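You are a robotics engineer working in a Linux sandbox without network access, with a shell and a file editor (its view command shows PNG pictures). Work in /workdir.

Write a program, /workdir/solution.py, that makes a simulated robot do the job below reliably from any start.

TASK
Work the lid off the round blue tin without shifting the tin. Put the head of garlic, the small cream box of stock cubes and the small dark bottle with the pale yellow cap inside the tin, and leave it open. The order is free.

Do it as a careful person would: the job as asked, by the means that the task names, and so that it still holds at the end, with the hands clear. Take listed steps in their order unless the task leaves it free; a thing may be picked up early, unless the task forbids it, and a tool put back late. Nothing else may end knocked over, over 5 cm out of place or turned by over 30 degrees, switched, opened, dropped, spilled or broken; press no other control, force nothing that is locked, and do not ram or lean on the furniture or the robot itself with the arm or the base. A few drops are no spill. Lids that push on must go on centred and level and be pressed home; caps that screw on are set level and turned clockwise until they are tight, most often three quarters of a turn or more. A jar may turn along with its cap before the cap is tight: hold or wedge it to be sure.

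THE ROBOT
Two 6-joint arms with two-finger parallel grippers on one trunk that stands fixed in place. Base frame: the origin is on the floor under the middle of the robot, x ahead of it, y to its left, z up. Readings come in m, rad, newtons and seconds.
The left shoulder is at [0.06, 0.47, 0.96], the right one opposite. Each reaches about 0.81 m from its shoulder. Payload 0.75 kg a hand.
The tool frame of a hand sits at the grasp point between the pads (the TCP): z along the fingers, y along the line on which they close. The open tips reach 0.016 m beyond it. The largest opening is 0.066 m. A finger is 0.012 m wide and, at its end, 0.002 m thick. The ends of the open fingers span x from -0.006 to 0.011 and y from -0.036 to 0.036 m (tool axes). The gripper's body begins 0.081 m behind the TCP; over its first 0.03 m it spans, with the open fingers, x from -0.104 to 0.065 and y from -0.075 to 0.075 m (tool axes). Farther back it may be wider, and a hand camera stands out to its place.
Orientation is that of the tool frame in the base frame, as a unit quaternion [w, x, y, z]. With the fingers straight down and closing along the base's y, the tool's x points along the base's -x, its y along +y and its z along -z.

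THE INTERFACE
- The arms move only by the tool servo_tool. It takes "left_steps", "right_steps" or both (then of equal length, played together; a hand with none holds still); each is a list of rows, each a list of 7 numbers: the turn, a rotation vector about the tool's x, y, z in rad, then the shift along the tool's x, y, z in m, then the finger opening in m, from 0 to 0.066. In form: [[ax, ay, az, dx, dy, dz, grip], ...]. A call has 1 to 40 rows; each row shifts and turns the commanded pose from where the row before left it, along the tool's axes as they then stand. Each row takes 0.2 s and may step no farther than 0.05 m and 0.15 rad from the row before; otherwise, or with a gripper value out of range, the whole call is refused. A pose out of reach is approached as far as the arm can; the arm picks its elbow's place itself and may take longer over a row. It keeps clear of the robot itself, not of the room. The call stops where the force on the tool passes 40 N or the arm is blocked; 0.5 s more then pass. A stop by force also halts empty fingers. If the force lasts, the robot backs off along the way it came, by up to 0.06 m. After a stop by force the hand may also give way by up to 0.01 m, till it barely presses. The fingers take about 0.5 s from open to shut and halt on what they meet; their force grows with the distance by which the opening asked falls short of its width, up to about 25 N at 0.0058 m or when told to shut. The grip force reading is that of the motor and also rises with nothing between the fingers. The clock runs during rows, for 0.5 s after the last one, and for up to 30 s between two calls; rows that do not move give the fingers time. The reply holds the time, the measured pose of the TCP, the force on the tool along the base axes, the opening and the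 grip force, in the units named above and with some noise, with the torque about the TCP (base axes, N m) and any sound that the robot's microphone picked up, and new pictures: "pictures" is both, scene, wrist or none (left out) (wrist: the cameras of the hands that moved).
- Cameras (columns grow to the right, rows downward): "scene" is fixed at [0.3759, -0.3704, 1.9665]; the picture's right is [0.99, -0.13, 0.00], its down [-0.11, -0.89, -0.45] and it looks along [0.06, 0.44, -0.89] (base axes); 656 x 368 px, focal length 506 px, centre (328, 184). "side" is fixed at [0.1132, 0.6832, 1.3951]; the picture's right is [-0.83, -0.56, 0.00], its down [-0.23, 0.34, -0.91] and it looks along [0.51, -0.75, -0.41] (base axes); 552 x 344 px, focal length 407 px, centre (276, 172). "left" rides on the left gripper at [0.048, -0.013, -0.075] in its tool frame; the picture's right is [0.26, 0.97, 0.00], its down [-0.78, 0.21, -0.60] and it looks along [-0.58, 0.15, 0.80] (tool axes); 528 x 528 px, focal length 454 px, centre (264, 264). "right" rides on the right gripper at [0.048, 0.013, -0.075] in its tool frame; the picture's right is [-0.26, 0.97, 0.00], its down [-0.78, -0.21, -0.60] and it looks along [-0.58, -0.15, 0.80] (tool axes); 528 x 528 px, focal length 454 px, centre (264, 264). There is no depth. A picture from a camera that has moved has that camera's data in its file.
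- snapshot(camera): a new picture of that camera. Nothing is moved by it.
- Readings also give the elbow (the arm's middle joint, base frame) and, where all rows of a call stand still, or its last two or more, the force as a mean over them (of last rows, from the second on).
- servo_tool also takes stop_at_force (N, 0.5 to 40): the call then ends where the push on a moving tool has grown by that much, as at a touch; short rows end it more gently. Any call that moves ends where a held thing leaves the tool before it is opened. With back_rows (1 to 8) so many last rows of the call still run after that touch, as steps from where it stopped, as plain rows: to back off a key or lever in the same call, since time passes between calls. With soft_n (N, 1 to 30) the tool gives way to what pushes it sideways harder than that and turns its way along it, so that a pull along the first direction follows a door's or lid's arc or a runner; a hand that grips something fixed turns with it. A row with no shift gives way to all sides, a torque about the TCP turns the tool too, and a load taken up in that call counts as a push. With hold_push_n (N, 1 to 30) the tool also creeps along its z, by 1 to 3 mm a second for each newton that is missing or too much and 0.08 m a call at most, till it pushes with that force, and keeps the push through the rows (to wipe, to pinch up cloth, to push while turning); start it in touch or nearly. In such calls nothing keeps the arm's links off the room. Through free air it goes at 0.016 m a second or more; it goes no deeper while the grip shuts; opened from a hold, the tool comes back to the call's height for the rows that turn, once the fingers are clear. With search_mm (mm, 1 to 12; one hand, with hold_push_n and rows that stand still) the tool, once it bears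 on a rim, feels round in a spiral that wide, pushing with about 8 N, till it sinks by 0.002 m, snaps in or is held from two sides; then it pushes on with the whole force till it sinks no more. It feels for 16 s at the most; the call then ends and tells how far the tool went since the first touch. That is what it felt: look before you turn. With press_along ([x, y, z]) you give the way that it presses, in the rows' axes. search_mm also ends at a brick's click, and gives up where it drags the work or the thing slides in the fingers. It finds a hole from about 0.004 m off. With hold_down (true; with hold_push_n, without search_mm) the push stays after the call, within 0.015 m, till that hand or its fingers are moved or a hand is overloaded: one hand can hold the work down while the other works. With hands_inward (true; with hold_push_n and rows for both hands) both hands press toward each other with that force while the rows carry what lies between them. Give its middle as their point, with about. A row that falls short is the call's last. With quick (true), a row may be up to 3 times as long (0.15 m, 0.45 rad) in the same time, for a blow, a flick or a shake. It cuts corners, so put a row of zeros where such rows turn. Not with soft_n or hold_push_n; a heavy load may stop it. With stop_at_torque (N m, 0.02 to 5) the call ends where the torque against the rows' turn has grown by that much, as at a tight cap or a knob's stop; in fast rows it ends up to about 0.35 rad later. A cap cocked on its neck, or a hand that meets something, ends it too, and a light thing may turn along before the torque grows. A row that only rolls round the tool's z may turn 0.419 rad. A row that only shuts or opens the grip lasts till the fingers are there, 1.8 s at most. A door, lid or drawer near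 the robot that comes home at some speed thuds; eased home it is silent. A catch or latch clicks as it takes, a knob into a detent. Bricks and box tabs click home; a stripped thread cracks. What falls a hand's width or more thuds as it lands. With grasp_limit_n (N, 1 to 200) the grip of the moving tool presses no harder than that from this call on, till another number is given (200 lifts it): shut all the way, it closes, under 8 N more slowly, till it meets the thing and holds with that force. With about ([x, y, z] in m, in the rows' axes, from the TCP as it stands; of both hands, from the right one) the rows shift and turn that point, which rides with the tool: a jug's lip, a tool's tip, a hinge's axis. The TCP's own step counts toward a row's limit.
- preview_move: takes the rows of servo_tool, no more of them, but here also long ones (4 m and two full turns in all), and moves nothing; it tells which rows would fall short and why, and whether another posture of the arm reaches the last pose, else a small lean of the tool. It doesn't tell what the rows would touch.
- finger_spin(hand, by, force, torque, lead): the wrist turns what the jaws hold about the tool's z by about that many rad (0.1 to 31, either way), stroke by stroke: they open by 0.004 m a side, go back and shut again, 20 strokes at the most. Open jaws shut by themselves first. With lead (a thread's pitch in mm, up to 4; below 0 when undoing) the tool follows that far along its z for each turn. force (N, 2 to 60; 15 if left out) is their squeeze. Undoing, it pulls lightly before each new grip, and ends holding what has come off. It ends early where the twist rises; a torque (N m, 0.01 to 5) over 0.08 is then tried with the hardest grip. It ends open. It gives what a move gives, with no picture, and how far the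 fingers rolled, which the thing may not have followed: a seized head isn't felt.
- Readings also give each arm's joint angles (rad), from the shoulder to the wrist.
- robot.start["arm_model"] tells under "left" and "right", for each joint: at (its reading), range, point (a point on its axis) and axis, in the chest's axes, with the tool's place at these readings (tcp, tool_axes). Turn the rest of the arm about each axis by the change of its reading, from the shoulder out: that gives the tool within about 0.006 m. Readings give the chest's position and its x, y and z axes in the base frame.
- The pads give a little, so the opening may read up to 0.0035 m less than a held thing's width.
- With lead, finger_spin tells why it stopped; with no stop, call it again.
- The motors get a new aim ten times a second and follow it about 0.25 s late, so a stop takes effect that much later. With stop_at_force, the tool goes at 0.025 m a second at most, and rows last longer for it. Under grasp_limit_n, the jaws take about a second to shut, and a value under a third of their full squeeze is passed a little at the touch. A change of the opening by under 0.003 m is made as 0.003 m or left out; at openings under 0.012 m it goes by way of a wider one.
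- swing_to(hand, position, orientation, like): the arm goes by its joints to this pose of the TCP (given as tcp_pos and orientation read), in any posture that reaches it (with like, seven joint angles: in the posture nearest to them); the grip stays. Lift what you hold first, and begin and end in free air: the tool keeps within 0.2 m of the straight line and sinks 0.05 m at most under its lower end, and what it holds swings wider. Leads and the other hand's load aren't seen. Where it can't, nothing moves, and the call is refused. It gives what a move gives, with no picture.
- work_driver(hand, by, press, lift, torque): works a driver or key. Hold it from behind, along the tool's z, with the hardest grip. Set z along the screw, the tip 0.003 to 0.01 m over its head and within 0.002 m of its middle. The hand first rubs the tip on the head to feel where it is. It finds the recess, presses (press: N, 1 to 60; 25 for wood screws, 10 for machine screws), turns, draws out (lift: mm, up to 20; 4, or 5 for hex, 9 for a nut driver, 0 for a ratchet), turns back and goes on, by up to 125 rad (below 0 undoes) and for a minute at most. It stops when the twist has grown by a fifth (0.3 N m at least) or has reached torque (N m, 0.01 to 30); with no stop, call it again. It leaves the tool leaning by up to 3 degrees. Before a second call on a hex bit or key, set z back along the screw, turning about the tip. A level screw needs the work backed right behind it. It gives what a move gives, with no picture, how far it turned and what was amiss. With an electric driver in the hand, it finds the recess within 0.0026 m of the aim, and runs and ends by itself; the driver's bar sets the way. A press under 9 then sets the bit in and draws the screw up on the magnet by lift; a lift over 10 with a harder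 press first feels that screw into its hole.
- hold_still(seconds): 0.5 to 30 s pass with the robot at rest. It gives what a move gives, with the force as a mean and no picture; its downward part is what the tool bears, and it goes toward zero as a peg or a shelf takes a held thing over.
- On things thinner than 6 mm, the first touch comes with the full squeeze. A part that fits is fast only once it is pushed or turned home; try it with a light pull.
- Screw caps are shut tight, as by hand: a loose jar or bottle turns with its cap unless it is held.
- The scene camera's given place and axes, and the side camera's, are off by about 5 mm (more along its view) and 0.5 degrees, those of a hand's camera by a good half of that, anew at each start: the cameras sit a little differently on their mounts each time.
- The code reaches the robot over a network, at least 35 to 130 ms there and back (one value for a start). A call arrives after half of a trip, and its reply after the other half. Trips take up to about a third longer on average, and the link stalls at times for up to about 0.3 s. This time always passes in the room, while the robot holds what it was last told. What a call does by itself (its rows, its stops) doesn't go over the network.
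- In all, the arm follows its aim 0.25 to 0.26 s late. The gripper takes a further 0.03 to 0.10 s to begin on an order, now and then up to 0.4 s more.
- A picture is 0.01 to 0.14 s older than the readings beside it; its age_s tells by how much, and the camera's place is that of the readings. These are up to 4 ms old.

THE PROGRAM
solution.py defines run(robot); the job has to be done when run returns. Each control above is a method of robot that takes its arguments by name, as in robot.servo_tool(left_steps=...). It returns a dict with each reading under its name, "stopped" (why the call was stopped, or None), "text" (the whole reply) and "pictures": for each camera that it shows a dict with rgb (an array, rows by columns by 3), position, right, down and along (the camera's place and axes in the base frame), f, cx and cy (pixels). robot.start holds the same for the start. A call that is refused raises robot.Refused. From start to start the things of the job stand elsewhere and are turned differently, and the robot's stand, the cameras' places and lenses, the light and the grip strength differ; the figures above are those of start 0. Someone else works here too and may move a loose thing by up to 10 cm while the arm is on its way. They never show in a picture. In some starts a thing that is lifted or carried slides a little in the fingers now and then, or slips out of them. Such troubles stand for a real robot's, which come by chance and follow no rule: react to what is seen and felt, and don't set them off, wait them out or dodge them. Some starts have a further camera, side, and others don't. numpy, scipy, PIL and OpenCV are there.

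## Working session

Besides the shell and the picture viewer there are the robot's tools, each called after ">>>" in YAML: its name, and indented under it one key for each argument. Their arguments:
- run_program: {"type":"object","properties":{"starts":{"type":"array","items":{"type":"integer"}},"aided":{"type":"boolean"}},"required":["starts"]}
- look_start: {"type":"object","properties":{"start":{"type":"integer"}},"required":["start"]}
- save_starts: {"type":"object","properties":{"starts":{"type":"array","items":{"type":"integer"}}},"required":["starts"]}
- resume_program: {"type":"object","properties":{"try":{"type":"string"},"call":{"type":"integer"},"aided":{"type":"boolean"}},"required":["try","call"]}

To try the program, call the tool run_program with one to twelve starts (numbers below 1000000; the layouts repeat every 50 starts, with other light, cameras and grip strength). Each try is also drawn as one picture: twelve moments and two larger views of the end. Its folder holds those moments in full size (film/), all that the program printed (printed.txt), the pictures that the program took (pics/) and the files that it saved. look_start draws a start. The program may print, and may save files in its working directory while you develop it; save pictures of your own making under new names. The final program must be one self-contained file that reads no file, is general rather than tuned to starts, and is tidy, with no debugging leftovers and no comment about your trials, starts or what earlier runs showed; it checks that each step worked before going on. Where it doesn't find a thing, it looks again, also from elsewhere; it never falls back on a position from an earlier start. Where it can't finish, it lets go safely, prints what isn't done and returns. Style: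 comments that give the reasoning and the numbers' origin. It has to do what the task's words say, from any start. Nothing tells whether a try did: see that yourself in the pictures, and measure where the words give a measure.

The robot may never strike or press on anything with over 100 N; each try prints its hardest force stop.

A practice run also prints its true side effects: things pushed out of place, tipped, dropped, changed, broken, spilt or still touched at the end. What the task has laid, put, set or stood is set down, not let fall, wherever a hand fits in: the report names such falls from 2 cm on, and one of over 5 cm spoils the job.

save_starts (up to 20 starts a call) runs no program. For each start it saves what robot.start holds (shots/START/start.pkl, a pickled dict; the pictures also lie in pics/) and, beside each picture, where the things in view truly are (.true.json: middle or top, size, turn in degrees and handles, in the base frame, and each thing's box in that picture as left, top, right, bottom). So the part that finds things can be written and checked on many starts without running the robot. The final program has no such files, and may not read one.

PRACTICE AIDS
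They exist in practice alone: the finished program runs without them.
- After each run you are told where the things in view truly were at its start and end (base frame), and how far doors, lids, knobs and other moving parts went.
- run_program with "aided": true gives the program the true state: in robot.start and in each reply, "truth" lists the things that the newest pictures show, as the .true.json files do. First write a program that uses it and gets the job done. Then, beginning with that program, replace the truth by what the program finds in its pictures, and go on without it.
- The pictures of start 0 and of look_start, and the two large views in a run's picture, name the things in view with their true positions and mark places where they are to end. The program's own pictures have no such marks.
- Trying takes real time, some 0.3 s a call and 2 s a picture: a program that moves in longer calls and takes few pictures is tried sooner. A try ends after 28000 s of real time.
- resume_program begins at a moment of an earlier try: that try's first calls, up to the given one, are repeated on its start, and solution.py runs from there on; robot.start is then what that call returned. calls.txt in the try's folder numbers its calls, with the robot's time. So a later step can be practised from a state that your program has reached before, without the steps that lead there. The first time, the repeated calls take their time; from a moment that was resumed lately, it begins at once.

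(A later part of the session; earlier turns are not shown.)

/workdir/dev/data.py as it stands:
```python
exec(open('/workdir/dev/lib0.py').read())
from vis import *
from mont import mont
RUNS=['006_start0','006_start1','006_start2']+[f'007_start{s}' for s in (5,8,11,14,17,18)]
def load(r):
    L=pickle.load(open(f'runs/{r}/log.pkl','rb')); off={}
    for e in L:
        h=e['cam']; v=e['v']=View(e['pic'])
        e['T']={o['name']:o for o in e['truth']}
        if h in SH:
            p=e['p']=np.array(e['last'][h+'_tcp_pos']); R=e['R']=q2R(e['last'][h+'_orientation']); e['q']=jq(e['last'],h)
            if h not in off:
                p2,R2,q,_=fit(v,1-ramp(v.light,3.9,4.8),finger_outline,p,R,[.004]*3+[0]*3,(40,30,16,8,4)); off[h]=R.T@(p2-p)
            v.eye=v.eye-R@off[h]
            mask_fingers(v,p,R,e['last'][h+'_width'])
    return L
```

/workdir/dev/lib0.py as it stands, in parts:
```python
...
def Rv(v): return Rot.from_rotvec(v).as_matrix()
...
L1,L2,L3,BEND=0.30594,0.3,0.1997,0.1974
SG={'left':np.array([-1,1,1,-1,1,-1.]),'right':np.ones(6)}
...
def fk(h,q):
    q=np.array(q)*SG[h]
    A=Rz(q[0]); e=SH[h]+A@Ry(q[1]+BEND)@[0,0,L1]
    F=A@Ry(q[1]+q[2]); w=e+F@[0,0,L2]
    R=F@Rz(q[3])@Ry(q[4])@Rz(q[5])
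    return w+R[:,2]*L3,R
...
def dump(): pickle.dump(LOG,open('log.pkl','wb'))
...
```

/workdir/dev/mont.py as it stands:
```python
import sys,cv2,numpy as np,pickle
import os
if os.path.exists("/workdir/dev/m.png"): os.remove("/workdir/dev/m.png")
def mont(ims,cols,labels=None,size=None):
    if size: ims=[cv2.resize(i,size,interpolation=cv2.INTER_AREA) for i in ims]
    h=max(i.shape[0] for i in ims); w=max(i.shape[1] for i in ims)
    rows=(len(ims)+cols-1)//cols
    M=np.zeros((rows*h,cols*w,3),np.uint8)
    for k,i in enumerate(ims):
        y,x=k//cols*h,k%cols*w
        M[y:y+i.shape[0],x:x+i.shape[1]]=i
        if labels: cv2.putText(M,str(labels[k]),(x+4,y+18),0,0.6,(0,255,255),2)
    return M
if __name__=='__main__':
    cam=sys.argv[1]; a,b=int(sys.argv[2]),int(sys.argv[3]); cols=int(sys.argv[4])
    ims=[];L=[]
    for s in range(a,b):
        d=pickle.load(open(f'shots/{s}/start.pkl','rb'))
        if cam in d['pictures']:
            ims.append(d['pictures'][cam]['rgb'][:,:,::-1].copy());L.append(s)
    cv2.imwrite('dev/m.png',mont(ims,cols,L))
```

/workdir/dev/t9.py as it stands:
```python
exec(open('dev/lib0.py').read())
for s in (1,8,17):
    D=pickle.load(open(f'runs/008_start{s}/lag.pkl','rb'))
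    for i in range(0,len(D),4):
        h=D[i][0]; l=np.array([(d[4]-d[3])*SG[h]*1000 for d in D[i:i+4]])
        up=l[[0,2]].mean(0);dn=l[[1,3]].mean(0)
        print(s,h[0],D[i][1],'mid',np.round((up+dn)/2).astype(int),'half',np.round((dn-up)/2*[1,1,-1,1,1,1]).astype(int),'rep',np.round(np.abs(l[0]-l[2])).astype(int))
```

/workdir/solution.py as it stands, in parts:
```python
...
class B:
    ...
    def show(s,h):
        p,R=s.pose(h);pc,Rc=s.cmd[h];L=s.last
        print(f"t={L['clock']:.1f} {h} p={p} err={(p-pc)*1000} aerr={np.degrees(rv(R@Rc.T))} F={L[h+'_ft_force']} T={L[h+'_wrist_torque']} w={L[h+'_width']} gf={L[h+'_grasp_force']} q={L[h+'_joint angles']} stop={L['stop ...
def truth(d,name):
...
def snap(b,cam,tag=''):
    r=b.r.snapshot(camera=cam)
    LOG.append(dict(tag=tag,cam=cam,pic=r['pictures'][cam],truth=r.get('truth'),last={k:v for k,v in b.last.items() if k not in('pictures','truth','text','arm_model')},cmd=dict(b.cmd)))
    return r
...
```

View /workdir/dev/m.png

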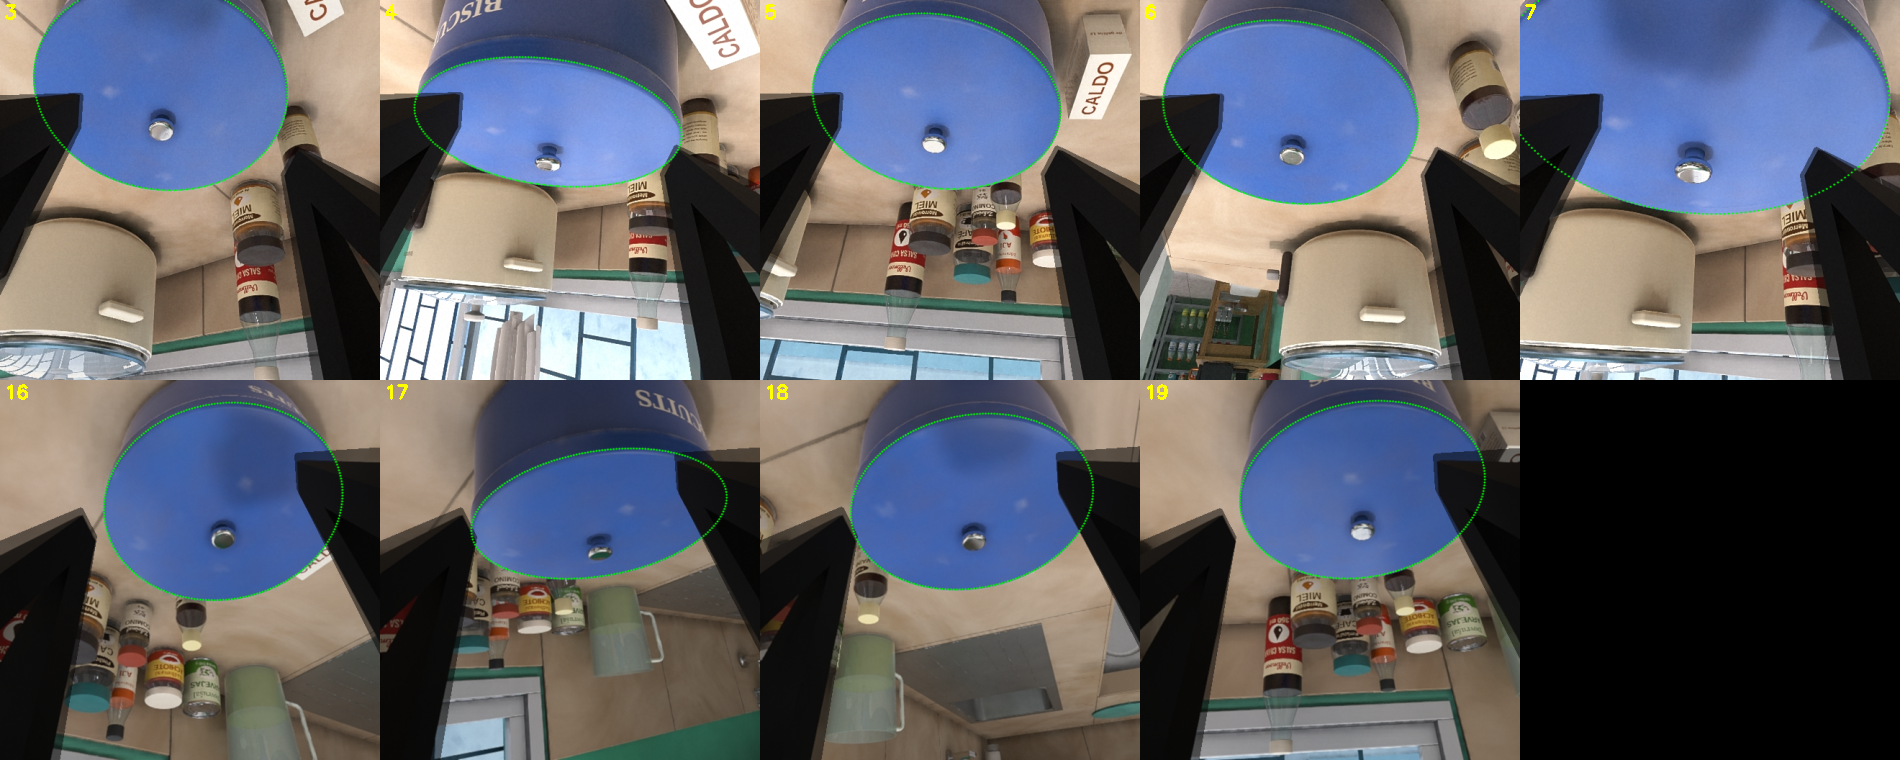

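```bash
cd /workdir; cat > dev/t11.py <<'EOF'
from data import *
from scipy.optimize import least_squares
ALL=pickle.load(open('dev/tinfits.pkl','rb'))
def resid(h,F,dq,c,r,z):
    o=[]
    for q,eye,rays,_,_,_,_ in F:
        p,R=fk(h,q+dq*SG[h]); e=p+R@eye; d=rays@R.T
        t=(z-e[2])/d[:,2]; P=e+d*t[:,None]; u=P[:,:2]-c; n=np.linalg.norm(u,axis=1); u/=n[:,None]
        # scale to angle: distance of ray from the circle's tangent line
        tan=np.c_[-u[:,1],u[:,0],0*n]; m=np.cross(tan,d); m/=np.linalg.norm(m,axis=1)[:,None]
        o.append((n-r)*np.abs((m[:,:2]*u).sum(1))/t*454/np.sqrt(len(n)/6))
    return o
for rr,zz in ((0.100,0.996),(0.101,0.996),(0.099,0.996),(0.100,0.998),(0.100,0.994),(0.101,0.998)):
  tot=[];CAL={}
  for (r,h),F in ALL.items():
    c=F[0][3][:2]
    s=least_squares(lambda x:np.r_[np.concatenate(resid(h,F,x,c,rr,zz))/1.5,x/0.04],np.zeros(6))
    o=resid(h,F,s.x,c,rr,zz); tot.append(s.cost); CAL[r,h]=s.x
    if (rr,zz)==(0.1,0.996): print(r,h,'dq',np.round(np.degrees(s.x),1),'rms px',[round(float(np.sqrt((a**2).sum()/6)),1) for a in o])
  print(rr,zz,np.mean(tot),np.round(np.degrees(np.mean(list(CAL.values()),0)),2))
  if (rr,zz)==(0.1,0.996): pickle.dump(CAL,open('dev/cal.pkl','wb'))
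EOF
python dev/t11.py
```

```text
006_start0 left dq [-0.2 -0.4  0.6 -0.3 -1.3 -1.5] rms px [0.6, 1.0, 0.8, 1.1, 0.8]
006_start0 right dq [ 0.7 -0.1  0.1 -0.6 -1.3 -2.9] rms px [2.1, 1.4, 2.9, 3.3]
006_start1 left dq [-0.5  1.2 -0.9  2.7  2.  -0.6] rms px [1.0, 3.1, 3.0, 3.4, 1.3]
006_start1 right dq [-0.2 -0.5  0.3  1.3 -0.9  4.3] rms px [1.7, 1.5, 2.7, 2.4]
006_start2 left dq [ 0.1  0.4 -0.4  0.8  1.4 -0.1] rms px [0.9, 1.8, 1.5, 1.6, 1.9]
006_start2 right dq [-1.6 -0.1 -0.1  2.8  1.4  0.7] rms px [0.6, 1.0, 0.6, 1.1]
007_start5 left dq [-1.7  0.5 -0.4  4.3 -0.6 -4.2] rms px [1.4, 1.3, 1.8, 0.7, 1.9]
007_start5 right dq [ 0.9  0.2 -0.2 -2.6  0.2  1.6] rms px [0.8, 1.3, 1.6, 1.7]
007_start8 left dq [-0.1  0.6 -0.7  1.1  1.8  2.3] rms px [1.8, 3.2, 2.6, 1.6, 2.8]
007_start8 right dq [-1.4 -0.2 -0.1  3.6  1.2  1.1] rms px [0.5, 0.9, 0.5, 0.8]
007_start11 left dq [-1.7 -0.2  0.5  3.1 -2.4  0.2] rms px [0.6, 0.7, 0.4, 0.8, 0.9]
007_start11 right dq [-0.   0.3 -0.1 -1.   1.2 -1. ] rms px [0.4, 0.7, 0.7, 0.7]
007_start14 left dq [-0.8  0.9 -0.5  3.4  1.6 -4.8] rms px [0.9, 3.9, 4.5, 3.6, 3.4]
007_start14 right dq [-0.5 -0.1  0.1  0.8  0.8  2.2] rms px [0.5, 1.0, 0.6, 0.5]
007_start17 left dq [-1.4 -0.  -0.3  2.9 -1.   0.5] rms px [0.5, 0.7, 1.2, 0.9, 1.2]
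007_start17 right dq [ 1.   0.3 -0.5 -2.1  0.1  2.9] rms px [0.2, 0.5, 0.4, 0.5]
007_start18 left dq [ 0.4 -0.3  0.3 -1.3 -0.1  4. ] rms px [1.1, 0.8, 1.2, 1.2, 1.0]
007_start18 right dq [ 1.   0.7 -0.2 -4.   1.6  2.8] rms px [1.3, 3.5, 2.9, 3.4]
0.1 0.996 20.642175096401527 [-0.33  0.17 -0.15  0.82  0.33  0.42]
0.101 0.996 21.90541463488626 [-0.35 -0.16  0.2   0.84  0.26  0.36]
0.099 0.996 29.64391949517004 [-0.32  0.49 -0.49  0.81  0.39  0.47]
0.1 0.998 22.668984058104254 [-0.32  0.07 -0.27  0.82  0.38  0.44]
0.1 0.994 19.20602974685164 [-0.34  0.26 -0.02  0.83  0.27  0.39]
0.101 0.998 22.703967845833482 [-0.34 -0.26  0.08  0.83  0.32  0.38]
```

```bash
cd /workdir; cat > dev/t12.py <<'EOF'
from data import *
from scipy.optimize import least_squares
ALL=pickle.load(open('dev/tinfits.pkl','rb'))
def grav(h,q):
    q=q*SG[h]; a=q[1]+BEND; b=q[1]+q[2]; p,R=fk(h,q*SG[h]); hd=np.array([np.cos(q[0]),np.sin(q[0]),0]); t=R[:,2]@hd
    t5=0.8*0.1*t; t3=t5+0.3*np.sin(b)*(0.8+0.6*.5); t2=t3+0.3*np.sin(a)*(1.4+0.4)
    return np.array([0,t2,t3,0,t5,0])*9.81
def resid(h,F,x,c,r,z):
    o=[]
    for q,eye,rays,_,_,_,_ in F:
        g=grav(h,q); dq=x[:6]+np.array([0,x[6]*g[1]/7,x[7]*g[2]/3.5,0,x[8]*g[4]/0.5,0])
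        p,R=fk(h,q+dq*SG[h]); p=p+x[9:12]+R@x[12:15]; R=R@Rv(x[15:18]); e=p+R@eye; d=rays@R.T
        t=(z-e[2])/d[:,2]; P=e+d*t[:,None]; u=P[:,:2]-c; n=np.linalg.norm(u,axis=1); u/=n[:,None]
        tan=np.c_[-u[:,1],u[:,0],0*n]; m=np.cross(tan,d); m/=np.linalg.norm(m,axis=1)[:,None]
        o.append((n-r)*np.abs((m[:,:2]*u).sum(1))/t*454/np.sqrt(len(n)/6))
    return o
base=[.04]*6
for name,ex in (('none',[0]*12),('sag',[.02]*3+[0]*9),('z',[0]*5+[.01]+[0]*6),('xyz',[0]*3+[.01]*3+[0]*6),('tool',[0]*6+[.004]*3+[0]*3),('rot',[0]*9+[.01]*3),('all',[.02]*3+[.01]*3+[.004]*3+[.01]*3)):
  S=np.array(base+ex); tot=[];X=[]
  for (r,h),F in ALL.items():
    c=F[0][3][:2]
    s=least_squares(lambda x:np.r_[np.concatenate(resid(h,F,x*S,c,.1003,.995))/1.0,x],np.zeros(18))
    o=resid(h,F,s.x*S,c,.1003,.995); tot.append(np.sqrt(np.mean([(a**2).sum()/6 for a in o]))); X.append(s.x*S*1000)
  X=np.array(X)
  print(name,np.round(tot,1),'\n   mean',np.round(X.mean(0),1)[S>0],'\n   sd',np.round(X.std(0),1)[S>0])
EOF
python dev/t12.py
```

```text
none [1.  2.9 2.3 2.5 1.4 0.7 1.4 1.1 2.2 0.8 0.7 0.7 3.2 0.6 0.8 0.6 1.3 2.6] 
   mean [-5.9  2.   0.3 14.5  4.9  7. ] 
   sd [16.3  7.9  6.7 40.8 22.  45.3]
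sag [0.9 2.4 1.  1.9 0.6 0.6 1.  0.7 1.1 0.7 0.6 0.7 1.8 0.5 0.7 0.5 1.2 1.5] 
   mean [ -5.6   9.  -14.6  14.1  11.1   7.8  -3.6   7.5   1.5] 
   sd [16.1 23.8 26.8 40.4 25.4 43.  12.2 14.  22.2]
z [1.  1.9 1.3 1.7 0.9 0.6 1.2 0.7 1.5 0.7 0.7 0.7 2.3 0.6 0.8 0.5 1.2 1.2] 
   mean [-6.3  4.1  5.3 14.7  1.8  5.8  3.2] 
   sd [16.1 16.1  8.7 40.4 18.7 43.8 10.8]
xyz [1.  1.  0.8 0.9 0.9 0.6 1.2 0.5 1.2 0.7 0.7 0.6 0.6 0.6 0.8 0.4 1.1 0.8] 
   mean [-4.7  3.6  5.4 13.9  2.3  7.5 -0.2 -1.9  3.1] 
   sd [13.6  8.   4.8 39.7 28.7 42.2  3.3  3.6  3.2]
tool [0.8 0.9 1.1 0.8 1.2 0.6 0.9 0.5 1.5 0.7 0.7 0.4 1.4 0.4 0.6 0.4 0.8 1.4] 
   mean [-5.3  3.9  0.9 14.1  5.2  5.7 -0.6 -0.2 -1.7] 
   sd [15.7  8.5  4.5 39.9 23.  46.   2.7  1.4  1.7]
rot [0.7 2.3 1.9 2.  1.3 0.7 1.1 0.7 2.2 0.7 0.7 0.5 3.1 0.6 0.7 0.4 1.2 2.5] 
   mean [-5.6  0.8  1.6 14.4  3.8  7.3 -0.1  2.1  0.5] 
   sd [16.3 12.3  9.6 40.7 24.4 43.3  4.1 10.2  2.7]
all [0.4 0.5 0.4 0.4 0.5 0.3 0.5 0.3 0.6 0.6 0.4 0.3 0.4 0.3 0.4 0.3 0.5 0.4] 
   mean [-4.3  0.7 -9.5 13.6 10.3  4.7 -0.3  8.7 -0.2  1.1 -1.6 -0.   0.7 -0.7 -0.3 -1.7  2.3  0.3] 
   sd [13.6  8.9 16.4 40.1 24.7 39.6  7.2 13.2  9.3  2.8  3.5  2.3  1.1  1.1  1.1  3.8  3.1  2.5]
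```

```bash
cd /workdir; cat > dev/t13.py <<'EOF'
import json,glob,numpy as np
S={'L':np.array([.06,.47]),'R':np.array([.06,-.47])}
LAY={}
for s in range(20):
    T={}
    for f in glob.glob(f'shots/{s}/pics/*.true.json'):
        for o in json.load(open(f))['things']: T[o['name']]=o
    t=np.array(T.get('biscuit tin',T['lid'])['centre'][:2]); o=[f'{s:2d} tin {t[0]:.2f} {t[1]:5.2f} L{np.linalg.norm(t-S["L"]):.2f} R{np.linalg.norm(t-S["R"]):.2f}']
    LAY[s]={'tin':t.tolist()}
    for n,k in (('box','box of stock cubes'),('gar','head of garlic'),('bot','bottle of vanilla essence')):
        if k not in T: o.append(n+' -'); continue
        c=np.array(T[k]['centre'][:2]); d=c-t; LAY[s][n]=c.tolist()+[T[k]['yaw']]
        x=f'{n} {d[0]:5.2f} {d[1]:5.2f} L{np.linalg.norm(c-S["L"]):.2f} R{np.linalg.norm(c-S["R"]):.2f}'
        if n=='box': v=c-S['L']; x+=f' rel{(T[k]["yaw"]-np.degrees(np.arctan2(v[1],v[0]))+90)%180-90:4.0f}'
        if n=='gar': x+=f' ck{np.linalg.norm(d-[.194,-.371]):.2f}'
        o.append(x)
    print(' | '.join(o))
json.dump(LAY,open('dev/layouts.json','w'))
EOF
python dev/t13.py
```

```text
 0 tin 0.49  0.03 L0.62 R0.66 | box -0.08  0.23 L0.41 R0.81 rel -82 | gar -0.12 -0.16 L0.67 R0.46 ck0.38 | bot  0.26  0.14 L0.75 R0.94
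 1 tin 0.44  0.08 L0.54 R0.67 | box -0.02  0.23 L0.40 R0.86 rel  39 | gar -0.08 -0.18 L0.65 R0.47 ck0.33 | bot  0.22  0.14 L0.65 R0.91
 2 tin 0.44 -0.12 L0.70 R0.52 | box -0.09  0.30 L0.41 R0.71 rel -90 | gar -0.12 -0.15 L0.78 R0.33 ck0.38 | bot  0.23  0.17 L0.74 R0.80
 3 tin 0.49 -0.07 L0.69 R0.59 | box  0.10  0.25 L0.60 R0.84 rel -14 | gar -0.12 -0.20 L0.80 R0.37 ck0.36 | bot  0.17  0.17 L0.70 R0.83
 4 tin 0.44  0.08 L0.54 R0.67 | box -0.00  0.19 L0.43 R0.83 rel -26 | gar -0.06 -0.25 L0.71 R0.44 ck0.28 | bot  0.17  0.10 L0.62 R0.85
 5 tin 0.44 -0.07 L0.66 R0.55 | box -0.00  0.21 L0.51 R0.71 rel  70 | gar -0.10 -0.26 L0.84 R0.32 ck0.31 | bot  0.16  0.09 L0.71 R0.73
 6 tin 0.44 -0.07 L0.66 R0.55 | box -0.07  0.24 L0.43 R0.71 rel  77 | gar -0.05 -0.23 L0.84 R0.38 ck0.28 | bot  0.18  0.14 L0.68 R0.78
 7 tin 0.44  0.08 L0.54 R0.67 | box -0.03  0.15 L0.42 R0.78 rel -74 | gar -0.08 -0.29 L0.75 R0.39 ck0.29 | bot  0.19  0.18 L0.60 R0.93
 8 tin 0.54 -0.02 L0.69 R0.66 | box  0.04  0.20 L0.60 R0.83 rel -27 | gar -0.02 -0.19 L0.82 R0.53 ck0.28 | bot  0.18  0.20 L0.72 R0.93
 9 tin 0.44 -0.07 L0.66 R0.55 | box -0.01  0.32 L0.43 R0.81 rel  74 | gar -0.13 -0.19 L0.77 R0.33 ck0.37 | bot  0.21  0.18 L0.69 R0.83
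10 tin 0.49 -0.07 L0.69 R0.59 | box  0.01  0.33 L0.48 R0.85 rel -56 | gar -0.13 -0.17 L0.77 R0.38 ck0.38 | bot  0.18  0.12 L0.74 R0.81
11 tin 0.44 -0.02 L0.62 R0.59 | box -0.01  0.13 L0.52 R0.69 rel  43 | gar -0.12 -0.20 L0.73 R0.36 ck0.36 | bot  0.14  0.07 L0.67 R0.73
12 tin 0.49 -0.02 L0.65 R0.62 | box  0.02  0.29 L0.49 R0.87 rel  52 | gar -0.08 -0.25 L0.82 R0.40 ck0.30 | bot  0.15  0.19 L0.65 R0.86
13 tin 0.44  0.08 L0.54 R0.67 | box  0.04  0.15 L0.49 R0.82 rel -44 | gar -0.01 -0.17 L0.67 R0.53 ck0.29 | bot  0.15  0.12 L0.60 R0.86Traceback (most recent call last):
  File "/workdir/dev/t13.py", line 8, in <module>
    t=np.array(T.get('biscuit tin',T['lid'])['centre'][:2]); o=[f'{s:2d} tin {t[0]:.2f} {t[1]:5.2f} L{np.linalg.norm(t-S["L"]):.2f} R{np.linalg.norm(t-S["R"]):.2f}']
                                   ~^^^^^^^
KeyError: 'lid'
```

```bash
cd /workdir; sed -i "s/T.get('biscuit tin',T\['lid'\])/(T.get('biscuit tin') or T.get('lid') or TR[s]['biscuit tin'])/; s/^LAY={}/LAY={}\nimport pickle\nTR={s:{o['name']:o for o in pickle.load(open(f'runs\/007_start{s}\/log.pkl','rb'))[0]['truth']} for s in (14,17,18)}/" dev/t13.py; python dev/t13.py | tail -7
```

```text
13 tin 0.44  0.08 L0.54 R0.67 | box  0.04  0.15 L0.49 R0.82 rel -44 | gar -0.01 -0.17 L0.67 R0.53 ck0.29 | bot  0.15  0.12 L0.60 R0.86
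14 tin 0.44 -0.02 L0.62 R0.59 | box  0.06  0.22 L0.52 R0.80 rel  -1 | gar -0.06 -0.20 L0.76 R0.41 ck0.30 | bot  0.23  0.12 L0.71 R0.83
15 tin 0.44  0.08 L0.54 R0.67 | box -0.11  0.15 L0.36 R0.75 rel  38 | gar -0.04 -0.25 L0.72 R0.45 ck0.27 | bot  0.12  0.17 L0.55 R0.88
16 tin 0.44  0.03 L0.58 R0.63 | box  0.08  0.25 L0.49 R0.88 rel  -7 | gar -0.07 -0.23 L0.74 R0.41 ck0.30 | bot  0.18  0.10 L0.66 R0.82
17 tin 0.44 -0.02 L0.62 R0.59 | box  0.09  0.24 L0.53 R0.83 rel  27 | gar  0.03 -0.15 L0.75 R0.51 ck0.28 | bot  0.17  0.04 L0.71 R0.74
18 tin 0.49 -0.02 L0.65 R0.62 | box -0.13  0.24 L0.39 R0.75 rel  30 | gar -0.08 -0.23 L0.80 R0.42 ck0.31 | bot  0.15  0.07 L0.71 R0.77
19 tin 0.44  0.03 L0.58 R0.63 | box -0.12  0.21 L0.35 R0.76 rel  -4 | gar -0.03 -0.14 L0.68 R0.50 ck0.32 | bot  0.20  0.18 L0.64 R0.90
```

```bash
cd /workdir; python dev/t9.py
```

```text
1 l 0.36 mid [ 0  5  0  2  0 -3] half [ 4 16 10  3  7  3] rep [0 2 0 3 5 2]
1 l 0.5 mid [ 0 14 -5  3  4 -1] half [ 3 19  7  4  4  4] rep [2 0 0 5 4 5]
1 l 0.6 mid [-1 14  2  4 -1 -4] half [ 2 20  7  4  5  2] rep [2 2 3 9 4 8]
1 l 0.7 mid [-1 23 -9  2  7 -2] half [ 3 22  5  5  3  3] rep [ 0  5 10  5  8  4]
1 r 0.36 mid [  8  15  -1 -13   5   7] half [ 4 17 12  3  8  2] rep [6 2 7 3 2 7]
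1 r 0.5 mid [  3  23  -4 -11   6   3] half [ 3 18  7  3  4  5] rep [3 2 2 6 0 9]
1 r 0.6 mid [  2  26  -6 -12  11   2] half [ 3 21  8  4  5  3] rep [3 0 0 1 4 7]
1 r 0.7 mid [  1  31 -10 -12  14   0] half [ 2 25 11  5  7  2] rep [ 2  5 14  0  1  0]
8 l 0.36 mid [ 0  5 -2  0  5  0] half [ 6 16  8  2  4 10] rep [2 6 7 3 3 1]
8 l 0.5 mid [ 2 11  1 -3  3  0] half [ 2 19  8  3  5  5] rep [3 4 5 7 5 5]
8 l 0.6 mid [ 0 14 -2  1  6 -2] half [ 2 21 10  4  7  4] rep [4 0 2 5 0 6]
8 l 0.7 mid [ 1 19 -5 -1  9  0] half [ 2 24  9  6  7  2] rep [3 3 0 6 0 3]
8 r 0.36 mid [-1  0  3 -1  2  0] half [ 1 16  9  8  5  2] rep [ 6  2  0  5  0 14]
8 r 0.5 mid [-1 10  1 -2  1  3] half [ 2 22 13  5  9  3] rep [2 3 9 0 7 0]
8 r 0.6 mid [-2 12  0  0  7  0] half [ 2 21 11  2  7  2] rep [ 3  5 14  3  7  3]
8 r 0.7 mid [ 0 16  0 -3  3  3] half [ 3 21  6  4  3  3] rep [2 3 4 0 0 7]
17 l 0.36 mid [-6 15  0 13  4 -5] half [ 4 15 10  5  5  4] rep [4 1 0 2 0 3]
17 l 0.5 mid [-3 23 -3 12  5  0] half [ 2 18  8  5  3  3] rep [2 2 0 5 0 1]
17 l 0.6 mid [-3 27 -4 13  7 -2] half [ 2 22 10  5  4  1] rep [ 2  5 10  2 11  1]
17 l 0.7 mid [-2 31 -8 14 11 -2] half [ 2 23  8  4  3  1] rep [0 1 3 3 2 0]
17 r 0.36 mid [-3  0  2  3  1 -4] half [ 2 14  8  6  4  5] rep [0 0 2 0 4 1]
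17 r 0.5 mid [-3 11 -2  2  4 -1] half [ 2 19 10  4  6  4] rep [5 4 7 5 7 4]
17 r 0.6 mid [-3 14 -2  4  6 -2] half [ 2 19  4  5  0  3] rep [1 0 0 3 0 4]
17 r 0.7 mid [-3 19 -5  4  7 -5] half [ 2 21  5  7  4  2] rep [ 0  6 11  1 10  0]
```

```bash
mkdir -p /workdir/src; cd /workdir/src; cat > a_head.py <<'EOF'
"""Open the round blue tin and put the garlic, the stock cubes and the small bottle into it."""

import cv2
import numpy as np
from scipy.optimize import least_squares
from scipy.spatial.transform import Rotation

# Sizes in metres, measured on the counter and on the things themselves.
COUNTER = 0.91
TIN_RADIUS, RIM, TIN_FLOOR = 0.098, 0.995, 0.912
LID_RADIUS, LID_TOP, LID_SKIRT = 0.1003, 0.995, 0.014
KNOB, KNOB_WIDTH = 1.010, 0.020
OPEN = 0.066
UP = np.array([0.0, 0.0, 1.0])


class GiveUp(Exception):
    """A step cannot be done; the text says why."""


def turn(vector):
    return Rotation.from_rotvec(vector).as_matrix()


def turn_between(a, b):
    """The rotation vector, in base axes, that takes orientation a to b."""
    return Rotation.from_matrix(b @ a.T).as_rotvec()


def about(axis, angle):
    """Turns about a base axis (0, 1, 2 for x, y, z) by one angle or by an array of them."""
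    return turn(np.multiply.outer(angle, np.eye(3)[axis]))


def tool_axes(heading, tilt, roll=0.0):
    """Fingers down but swung forward by tilt toward heading; unrolled, the camera is behind."""
    return about(2, heading) @ about(1, np.pi - tilt) @ about(2, roll)


def level(angle):
    return np.array([np.cos(angle), np.sin(angle), 0.0])


def at_height(point, z):
    return np.array([point[0], point[1], z])


def apart(a, b):
    """Distance as seen from above."""
    return np.linalg.norm(np.asarray(a)[..., :2] - np.asarray(b)[..., :2], axis=-1)


def ramp(x, low, high):
    return np.clip((x - low) / (high - low), 0.0, 1.0)


EOF
cat > b_arm.py <<'EOF'
# ---------------------------------------------------------------------------------- the arms

# Link lengths and the kink of the upper arm follow from robot.start["arm_model"].
SHOULDER = {"left": np.array([0.06, 0.47, 0.96]), "right": np.array([0.06, -0.47, 0.96])}
SIGNS = {"left": np.array([-1, 1, 1, -1, 1, -1]), "right": np.ones(6)}
UPPER_ARM, FOREARM, HAND, KINK = 0.30594, 0.3, 0.1997, 0.1974
# Planning limits: the wrist stays 1 cm short of full stretch, and its joints about 0.1 rad
# inside their ranges, which leaves room for the calibration and for the friction lead.
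STRETCH, WRIST_BEND, WRIST_ROLL = 0.596, 2.10, 2.9


def forward(side, q):
    """The TCP's position and axes for six joint angles."""
    swing = about(2, q[0])
    fore = swing @ about(1, q[1] + q[2])
    axes = fore @ about(2, q[3]) @ about(1, q[4]) @ about(2, q[5])
    elbow = SHOULDER[side] + swing @ about(1, q[1] + KINK)[:, 2] * UPPER_ARM
    return elbow + fore[:, 2] * FOREARM + axes[:, 2] * HAND, axes


def inverse(side, pos, axes):
    """Joint angles (elbow up) for one pose or an array of them, and whether they are in reach."""
    wrist = pos - axes[..., 2] * HAND - SHOULDER[side]
    span = np.linalg.norm(wrist, axis=-1)
    cosine = (np.minimum(span, STRETCH + 0.004) ** 2 - UPPER_ARM ** 2 - FOREARM ** 2)
    bend = np.arccos(np.clip(cosine / (2 * UPPER_ARM * FOREARM), -1, 1))
    swing = np.arctan2(wrist[..., 1], wrist[..., 0])
    lift = (np.arctan2(np.hypot(wrist[..., 0], wrist[..., 1]), wrist[..., 2])
            - np.arctan2(FOREARM * np.sin(bend), UPPER_ARM + FOREARM * np.cos(bend)))
    rest = np.swapaxes(about(2, swing) @ about(1, lift + bend), -1, -2) @ axes
    q = np.stack([swing, lift - KINK, bend + KINK,
                  np.arctan2(rest[..., 1, 2], rest[..., 0, 2]),
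                  np.arccos(np.clip(rest[..., 2, 2], -1, 1)),
                  np.arctan2(rest[..., 2, 1], -rest[..., 2, 0])], axis=-1)
    fine = ((span <= STRETCH) & (q[..., 4] < WRIST_BEND)
            & (np.abs(q[..., 3]) < WRIST_ROLL) & (np.abs(q[..., 5]) < WRIST_ROLL))
    return q, fine


def between(a, b, step=0.03, angle=0.09):
    """Poses from a (left out) to b. The wrist goes straight, so it stays within reach."""
    swing = turn_between(a[1], b[1])
    wrist_a, wrist_b = a[0] - a[1][:, 2] * HAND, b[0] - b[1][:, 2] * HAND
    n = int(np.ceil(max(np.linalg.norm(b[0] - a[0]) / step, np.linalg.norm(swing) / angle, 1e-6)))
    part = np.arange(1, n + 1)[:, None] / n
    axes = turn(part * swing) @ a[1]
    return list(zip(wrist_a + part * (wrist_b - wrist_a) + axes[..., 2] * HAND, axes))


class Arm:
    """One arm, moved and read in true coordinates.

    Two errors lie between a command and the fingertips. Friction makes each joint stop short
    of its aim, so commands lead the wanted path by that much. And the joints are read a few
    degrees off, which calibrate() measures with the hand's camera.
    """

    def __init__(self, robot, side):
        self.robot, self.side = robot, side
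        self.offset, self.shift = np.zeros(6), np.zeros(3)
        self.eye_error = np.zeros(3)
        self.opening = OPEN
        self.take(robot.start)
        self.aim = forward(side, self.joints)
        self.way = np.zeros(6)
        self.trim = np.zeros(6)

    def take(self, reply):
        q = reply[self.side + "_joint angles"]
        self.joints = np.delete(q, 2) * SIGNS[self.side]
        self.width = reply[self.side + "_width"]
        self.stopped, self.text = reply.get("stopped"), reply.get("text", "")

    def pose(self):
        pos, axes = forward(self.side, self.joints + self.offset)
        return pos + self.shift, axes

    def heading(self, point):
        d = point - SHOULDER[self.side]
        return np.arctan2(d[1], d[0])

    def reaches(self, pos, axes):
        return inverse(self.side, pos - self.shift, axes)[1]

    def lean(self, pos, axes):
        """The nearest pose in reach: the fingers swing away from the shoulder as needed."""
        leaning = turn(np.outer(np.arange(0, 1.5, 0.02), np.cross(level(self.heading(pos)), UP))) @ axes
        return pos, leaning[np.argmax(self.reaches(pos, leaning))]

    def lag(self, q, way):
        """Where the joints rest relative to their aim after moving the given ways (rad).

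        Both parts were measured by moving each joint to and fro; the shoulder's grow with
        the reach, as its load does.
        """
        far = apart(forward(self.side, q)[0], SHOULDER[self.side]) - 0.36
        sag = np.array([0, 2 + 50 * far, 1 - 15 * far, 0, 2 + 15 * far, 0])
        friction = np.array([2.5, 15.5 + 21 * far, 8.5, 4, 4.5, 3])
        return (sag - way * friction) / 1000

    def send(self, rows, **options):
        for k in range(0, len(rows), 40):
            self.take(self.robot.servo_tool(**{self.side + "_steps": rows[k:k + 40]}, **options))
            if self.stopped:
                self.aim = forward(self.side, self.joints - self.lag(self.joints, 0 * self.way))
                self.way, self.trim = np.zeros(6), np.zeros(6)
                return False
        return True

    def follow(self, poses, step=0.03):
        """Go through the poses; False if the robot stopped on the way."""
        rows, q, last = [], self.joints, self.pose()
        for pose in poses:
            for pos, axes in between(last, pose, step):
                goal = inverse(self.side, pos - self.shift, axes)[0] - self.offset
                goal[4] = min(goal[4], WRIST_BEND + 0.07)
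                # A joint that has under 3 mrad to go is led only in part, so it does not hunt.
                self.way = np.clip(self.way + (goal - q) / 0.003, -1, 1)
                q = goal
                pos, axes = forward(self.side, q - self.lag(q, self.way))
                aim = pos - self.trim[:3], turn(-self.trim[3:]) @ axes
                for pos, axes in between(self.aim, aim, 0.045, 0.14):
                    rows.append([*(self.aim[1].T @ turn_between(self.aim[1], axes)).tolist(),
                                 *(self.aim[1].T @ (pos - self.aim[0])).tolist(), self.opening])
                    self.aim = pos, axes
            last = pose
        return self.send(rows + [[0.0] * 6 + [self.opening]])

    def settle(self, pose, within=0.0015, tries=3):
        """Take out what is left of the error in free air; the trim is kept for the next moves."""
        for _ in range(tries):
            pos, axes = self.pose()
            if np.linalg.norm(pos - pose[0]) < within:
                break
            q = self.joints
            led = forward(self.side, q - self.lag(q, self.way))
            self.trim = np.r_[led[0] - self.aim[0], turn_between(self.aim[1], led[1])]
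            self.trim = np.clip(self.trim, -0.015, 0.015)
            if not self.follow([pose]):
                return False
        return True

    def grip(self, opening, **options):
        self.opening = float(np.clip(opening, 0.0, OPEN))
        self.send([[0.0] * 6 + [self.opening]] * 2, **options)
        return self.width

    def swing(self, pos, axes):
        """Go by the joints to a pose given as it is read, which makes the aim known exactly."""
        x, y, z, w = Rotation.from_matrix(axes).as_quat()
        like = np.insert(inverse(self.side, pos, axes)[0] * SIGNS[self.side], 2, 0.0)
        self.take(self.robot.swing_to(hand=self.side, position=pos.tolist(),
                                      orientation=[w, x, y, z], like=like.tolist()))
        self.aim = pos, axes
        self.way, self.trim = np.zeros(6), np.zeros(6)

    def look(self):
        """A picture from the hand, placed where the camera truly is."""
        view = View(self.robot.snapshot(camera=self.side)["pictures"][self.side])
        pos, axes = forward(self.side, self.joints)
        view.joints = self.joints
        view.mount = (view.eye - pos) @ axes, view.axes @ axes
        self.place(view)
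        view.hide_fingers(self.width)
        return view

    def place(self, view):
        pos, axes = forward(self.side, view.joints + self.offset)
        view.hand = pos + self.shift, axes
        view.eye = view.hand[0] + axes @ (view.mount[0] - self.eye_error)
        view.axes = view.mount[1] @ axes.T


EOF
cat > c_vision.py <<'EOF'
# ------------------------------------------------------------------------------ the pictures

# The outline of an open finger's end in tool axes, and the wider part behind it.
FINGER = np.array([[0.0168, 0.0572, -0.030], [0.0088, 0.0333, 0.016],
                   [-0.0014, 0.0333, 0.016], [-0.0175, 0.0377, -0.030]])
FINGER_ROOT = np.array([[0.026, 0.060, -0.050], [0.026, 0.039, -0.050],
                        [-0.030, 0.039, -0.058], [-0.030, 0.060, -0.058]])


def blur(image, sigma):
    return cv2.GaussianBlur(image, (0, 0), sigma)


class View:
    """A picture with its camera. Colours are kept as logarithms, so that shade only changes
    the light and a colour cast only adds a constant to the two tints."""

    def __init__(self, picture):
        self.rgb = picture["rgb"]
        self.eye = np.array(picture["position"], float)
        self.axes = np.array([picture["right"], picture["down"], picture["along"]], float)
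        self.f = picture["f"]
        self.centre = np.array([picture["cx"], picture["cy"]]) - 0.5
        self.smooth = blur(self.rgb.astype(np.float32), 0.8)
        logs = np.log(self.smooth + 6)
        self.light = logs.mean(axis=2)
        self.red = logs[..., 0] - logs[..., 1]
        self.yellow = logs[..., 1] - logs[..., 2]
        self.free = np.ones(self.light.shape, np.float32)

    def project(self, points):
        local = (np.asarray(points) - self.eye) @ self.axes.T
        return self.centre + self.f * local[..., :2] / np.maximum(local[..., 2:], 1e-3)

    def ray(self, pixels):
        d = (np.asarray(pixels, float) - self.centre) / self.f
        d = d @ self.axes[:2] + self.axes[2]
        return d / np.linalg.norm(d, axis=-1, keepdims=True)

    def on_level(self, pixels, z):
        d = self.ray(pixels)
        return self.eye + d * (z - self.eye[2]) / np.minimum(d[..., 2:], -1e-3)

    def sample(self, image, pixels):
        """Values of an image at the pixels; zero outside the picture."""
        pixels = np.asarray(pixels, np.float32)
        rows = pixels.reshape(-1, pixels.shape[-2], 2)
        return cv2.remap(image, rows, None, cv2.INTER_LINEAR).reshape(pixels.shape[:-1])

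    def hide(self, points, margin=2):
        hull = cv2.convexHull(np.clip(self.project(points), -4000, 4000).astype(np.int32))
        cv2.fillConvexPoly(self.free, hull, 0)
        cv2.polylines(self.free, [hull], True, 0, 2 * margin + 1)

    def hide_fingers(self, width):
        self.free[:] = 1
        finger = np.vstack([FINGER, FINGER_ROOT]) + [0, (width - OPEN) / 2, 0]
        for side in (1, -1):
            self.hide(self.hand[0] + (finger * [1, side, 1]) @ self.hand[1].T)


def rings(profile, n=48):
    """Points on a body of revolution, from its (radius, height) pairs."""
    a = np.arange(n) * 2 * np.pi / n
    return np.vstack([np.c_[r * np.cos(a), r * np.sin(a), np.full(n, z)] for r, z in profile])


def along_line(view, pos, axes, corners, spacing=4.0):
    """Evenly spread points on a line of the body, with their outward normals in the picture."""
    px = view.project(pos + corners @ axes.T)
    length = np.r_[0, np.cumsum(np.linalg.norm(np.diff(px, axis=0), axis=1))]
    count = int(np.clip(length[-1] / spacing, 24, 240))
    at = (np.arange(count) + 0.5) * length[-1] / count
    k = np.clip(np.searchsorted(length, at) - 1, 0, len(px) - 2)
    part = ((at - length[k]) / (length[k + 1] - length[k] + 1e-9))[:, None]
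    d = px[k + 1] - px[k]
    d /= np.linalg.norm(d, axis=1, keepdims=True) + 1e-9
    return corners[k] + part * (corners[k + 1] - corners[k]), np.c_[d[:, 1], -d[:, 0]]


def silhouette(body):
    """The outline of a convex body, as a function of the view and the body's pose."""
    def outline(view, pos, axes):
        px = view.project(pos + body @ axes.T).astype(np.float32)
        hull = cv2.convexHull(px, returnPoints=False).ravel()
        return along_line(view, pos, axes, body[np.r_[hull, hull[0]]])
    return outline


def finger_outline(view, pos, axes):
    parts = [along_line(view, pos, axes, line, 3) for line in (FINGER[::-1], FINGER * [1, -1, 1])]
    return np.vstack([p[0] for p in parts]), np.vstack([p[1] for p in parts])


def find_edges(view, feature, px, normals, reach):
    """Along each normal: how far off the steepest fall of the feature lies, and how deep it is."""
    side = int(np.clip(reach / 3, 2, 5))
    steps = np.arange(-reach - side, reach + side + 1)
    grid = px[:, None] + steps[None, :, None] * normals[:, None]
    kernel = np.r_[np.arange(1, side + 1), 0, -np.arange(side, 0, -1)].astype(np.float32)
    kernel /= kernel[:side].sum()
    free = cv2.erode(view.sample(view.free, grid), np.ones((1, 2 * side + 1)))[:, side:-side] > 0.99
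    fall = cv2.filter2D(view.sample(feature, grid), -1, kernel[None])[:, side:-side] * free
    best = np.argmax(fall * (1 - 0.3 * (steps[side:-side] / reach) ** 2), axis=1)
    i, k = np.arange(len(px)), np.clip(best, 1, 2 * reach - 1)
    a, b, c = fall[i, k - 1], fall[i, k], fall[i, k + 1]
    fine = np.clip(0.5 * (a - c) / np.minimum(a - 2 * b + c, -1e-6), -1, 1)
    return k + fine - reach, fall[i, best], free[:, reach]


class Fit:
    """Moves an outline onto the edges of a feature image that is high inside the thing.

    spread says how far the pose may be off (three shifts, three turns); the search narrows
    through reaches (pixels); a fall of the feature by step counts as a full edge.
    """

    def __init__(self, view, feature, outline, pos, axes, spread, reaches, step=0.3):
        spread, x = np.asarray(spread, float), np.zeros(6)

        def pose(x):
            return pos + x[:3] * spread[:3], turn(x[3:] * spread[3:]) @ axes

        def pixels(x):
            p, r = pose(x)
            return view.project(p + points @ r.T)

        def across(x):
            return (pixels(x) * normals).sum(axis=1)

        for reach in reaches:
            points, normals = outline(view, *pose(x))
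            off, fall, seen = find_edges(view, feature, pixels(x), normals, reach)
            edges = pixels(x) + off[:, None] * normals
            goal, trust = across(x) + off, ramp(fall, 0.3 * step, step)
            for scale in np.geomspace(reach, max(1.0, reach / 6), 5):
                now = across(x)
                slope = np.stack([(across(x + 1e-3 * e) - now) / 1e-3 for e in np.eye(6)], axis=1)
                weight = trust / (1 + ((goal - now) / scale) ** 2) ** 2 / (2.0 + scale) ** 2
                x = x + np.linalg.solve(slope.T @ (slope * weight[:, None]) + np.eye(6),
                                        slope.T @ (weight * (goal - now)) - x)
        hit = trust * (np.abs(goal - across(x)) < 2.5) * seen
        self.pos, self.axes = pose(x)
        self.quality = hit.sum() / max(seen.sum(), 1)
        self.seen = seen.mean()
        self.edges = edges[hit > 0.2]


LID_OUTLINE = silhouette(rings([(LID_RADIUS, 0.0)], 96))


def lid_feature(view):
    """Blue minus red, 1 on the lid's top. The walls get less light and come to about 0.4."""
    blue = view.smooth[..., 2] - view.smooth[..., 0]
    top = blue[(view.yellow < -0.35) & (view.free > 0)]
    return np.clip(blue / max(np.percentile(top, 70) if top.size else 0, 40), 0.15, 1.0).astype(np.float32)


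def fit_lid(view, centre, spread=0.03, tip=0.06):
    return Fit(view, lid_feature(view), LID_OUTLINE, centre, np.eye(3),
               [spread] * 3 + [tip, tip, 0], (70, 50, 30, 16, 8, 4, 4))


def find_eye_error(views):
    """The camera sits up to 3 mm off its given place; the fingertips in its pictures show it."""
    found = []
    for view in views:
        view.free[:] = 1
        dark = 1 - ramp(np.log(view.smooth.max(axis=2) + 6), 4.1, 4.9)
        fit = Fit(view, dark, finger_outline, *view.hand, [0.004] * 3 + [0] * 3, (40, 30, 16, 8, 4))
        if fit.quality > 0.6:
            found.append((fit.pos - view.hand[0]) @ view.hand[1])
    return np.median(found, axis=0) if found else np.zeros(3)


def calibrate(arm, views, centre):
    """Find the joint offsets with which all views show the lid level and at the given centre."""
    sights = []
    for view in views:
        fit = fit_lid(view, centre)
        if fit.quality > 0.45 and fit.seen > 0.4:
            sights.append((view, fit.edges))
    if len(sights) < 3:
        return False
    # Expected sizes: 2 to 3 degrees a joint, and the scene camera's error for the centre.
    spread = np.array([0.02, 0.015, 0.015, 0.045, 0.03, 0.045, 0.008, 0.008, 0.004])

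    def misses(x):
        arm.offset, arm.shift = np.split(x * spread, [6])
        parts = [x]
        for view, edges in sights:
            arm.place(view)
            out = view.on_level(edges, centre[2]) - centre
            out /= np.linalg.norm(out, axis=1, keepdims=True)
            rim = centre + LID_RADIUS * out
            tangent = view.project(rim + 0.001 * np.cross(UP, out)) - view.project(rim)
            normal = tangent[:, ::-1] * [1, -1] / np.linalg.norm(tangent, axis=1, keepdims=True)
            # The points of one outline err together: a view counts as six of one pixel each.
            parts.append(((edges - view.project(rim)) * normal).sum(axis=1) * np.sqrt(6 / len(edges)))
        return np.concatenate(parts)

    best = least_squares(misses, np.r_[arm.offset, arm.shift] / spread).x
    arm.miss = np.sqrt(np.sum(misses(best)[9:] ** 2) / (6 * len(sights)))
    return arm.miss < 4.0


EOF
cat > /workdir/dev/hooks.py <<'EOF'


# ======== development hooks (not part of the final program) ========
import pickle as _pk, time as _tm
np.set_printoptions(precision=4, suppress=True, linewidth=220)
LOG = []; TRUTH = {}; _F = open('dbg.txt', 'w'); CLOCK = [0]
def dbg(*a): print(f'[{CLOCK[0]:.0f}]', *a, file=_F, flush=True)
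def mm(x): return np.round(np.asarray(x) * 1000, 1)
def _truth(r):
    t = r.get('truth')
    if t is None: return {}
    if isinstance(t, dict): t = t['things']
    t = {o['name']: o for o in t}; TRUTH.update(t); return t
class Spy:
    def __init__(s, robot):
        s._r = robot; s.start = robot.start; s.Refused = robot.Refused; _truth(robot.start); s.reply = robot.start
    def __getattr__(s, n):
        f = getattr(s._r, n)
        def g(**k):
            r = f(**k); t = _truth(r)
            if 'clock' in r: CLOCK[0] = r['clock']; s.reply = r
            if r.get('stopped'): print('STOP', CLOCK[0], n, r['stopped']); dbg('STOP', n, r['stopped'])
            if 'heard' in r.get('text', ''): dbg('HEARD', [l for l in r['text'].split('\n') if 'heard' in l])
            if n == 'snapshot':
                import inspect
                LOG.append(dict(cam=k['camera'], pic=r['pictures'][k['camera']], T=t, clock=CLOCK[0], tag='>'.join(f.function for f in inspect.stack()[1:5][::-1]),
                                last={a: b for a, b in s.reply.items() if a not in ('pictures', 'truth', 'text', 'arm_model')}))
            return r
        return g
_look = Arm.look
def look(self):
    v = _look(self); LOG[-1].update(offset=self.offset.copy(), shift=self.shift.copy(), eye_error=self.eye_error.copy(), joints=self.joints.copy(), width=self.width); return v
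Arm.look = look
_follow = Arm.follow
def follow(self, poses, *a, **k):
    ok = _follow(self, poses, *a, **k); p, R = self.pose()
    dbg('  go', self.side[0], mm(poses[-1][0]), 'tilt', round(float(np.degrees(np.arccos(-R[2, 2])))), 'err', mm(p - poses[-1][0]), np.round(np.degrees(turn_between(poses[-1][1], R)), 1), 'trim', mm(self.trim[:3]), 'w', self.width)
    return ok
Arm.follow = follow
_run = run
def run(robot):
    try: _run(Spy(robot))
    finally: _pk.dump(LOG, open('log.pkl', 'wb'))
EOF
cat > /workdir/dev/x_lid.py <<'EOF'
def park_pose(arm):
    pos = np.array([0.27, np.sign(SHOULDER[arm.side][1]) * 0.52, 1.17])
    return pos, tool_axes(arm.heading(pos), 0.15)

def viewpoint(arm, point, distance, tilt=0.0, aside=0.0):
    sign = np.sign(SHOULDER[arm.side][1])
    sight = np.array([0.048, -0.013 * sign, -0.075]) + distance * np.array([-0.41, 0.105 * sign, 0.906])
    for t in np.arange(tilt, 1.3, 0.03):
        axes = tool_axes(arm.heading(point) + aside, t)
        if arm.reaches(point - axes @ sight, axes): break
    return point - axes @ sight, axes

def work(robot):
    arms = {s: Arm(robot, s) for s in SHOULDER}
    for a in arms.values():
        a.swing(*park_pose(a)); p, R = a.pose(); dbg('swing', mm(p - a.aim[0]), mm(turn_between(a.aim[1], R)))
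    robot.snapshot(camera='scene')
    tin = at_height((TRUTH.get('biscuit tin') or TRUTH['lid'])['centre'], LID_TOP)
    for s in ('right', 'left'):
        a = arms[s]; views = []
        for d, t, h in ((0.26, 0.3, 0.45), (0.26, 0.3, -0.45), (0.27, 0.0, 0.0), (0.24, 0.7, 0))[:3]:
            a.follow([viewpoint(a, tin, d, t, h)], 0.04); views.append(a.look())
        dbg('eye each', [mm(find_eye_error([v])) for v in views])
        a.eye_error = find_eye_error(views)
        for v in views: a.place(v); v.hide_fingers(OPEN)
        ok = calibrate(a, views, tin); dbg('cal', s, ok, np.round(np.degrees(a.offset), 1), mm(a.shift), a.miss)
        if s == 'right': a.follow([park_pose(a)], 0.04)
    knob = at_height(tin, KNOB); G = np.array([0.002, 0, 0.007])
    for t in np.arange(0.2, 1.2, 0.02):
        R = tool_axes(a.heading(tin), t)
        if a.reaches(knob - R @ G + UP * 0.05, R): break
    for back in (0.09, 0.04):
        pose = (knob - R @ G - R[:, 2] * back, R)
        a.follow([pose]); a.settle(pose); v = a.look(); views.append(v)
        f = fit_lid(v, tin, 0.005, 0.01); dbg('lid', back, mm(f.pos - tin), f.quality, f.seen)
        if back == 0.09: calibrate(a, views, tin); dbg('cal', np.round(np.degrees(a.offset), 1), mm(a.shift), a.miss)
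    a.grip(0.04)
    pose = (knob - R @ G, R); a.follow([pose], 0.01); a.settle(pose, 0.001); a.look()
    dbg('w', a.grip(0.0), mm(a.pose()[0] - pose[0]))
    p0 = a.pose()[0]
    def tt(tag):
        robot.snapshot(camera='scene'); T = TRUTH
        s = f"{tag} hand {mm(a.pose()[0]-p0)} w {a.width} " + ' '.join(f"{n[:7]} {mm(np.array(T[n]['centre'])-at_height(tin,z))} t{T[n]['tilt']}" for n, z in (('biscuit tin', .952), ('lid', .998)) if n in T)
        dbg(s); print(s, 'pop' if 'pop' in a.text else '')
    tt('shut')
    for h in (0.006, 0.016, 0.04):
        a.follow([(p0 + UP * h, R)], 0.003); tt(f'up{h}'); a.look()
    print('tilt', np.degrees(t))
def run(robot): work(robot)
EOF
cd /workdir; cat src/a_head.py src/b_arm.py src/c_vision.py dev/x_lid.py dev/hooks.py > solution.py; python -c "import solution"
```

```text
(no output)
```

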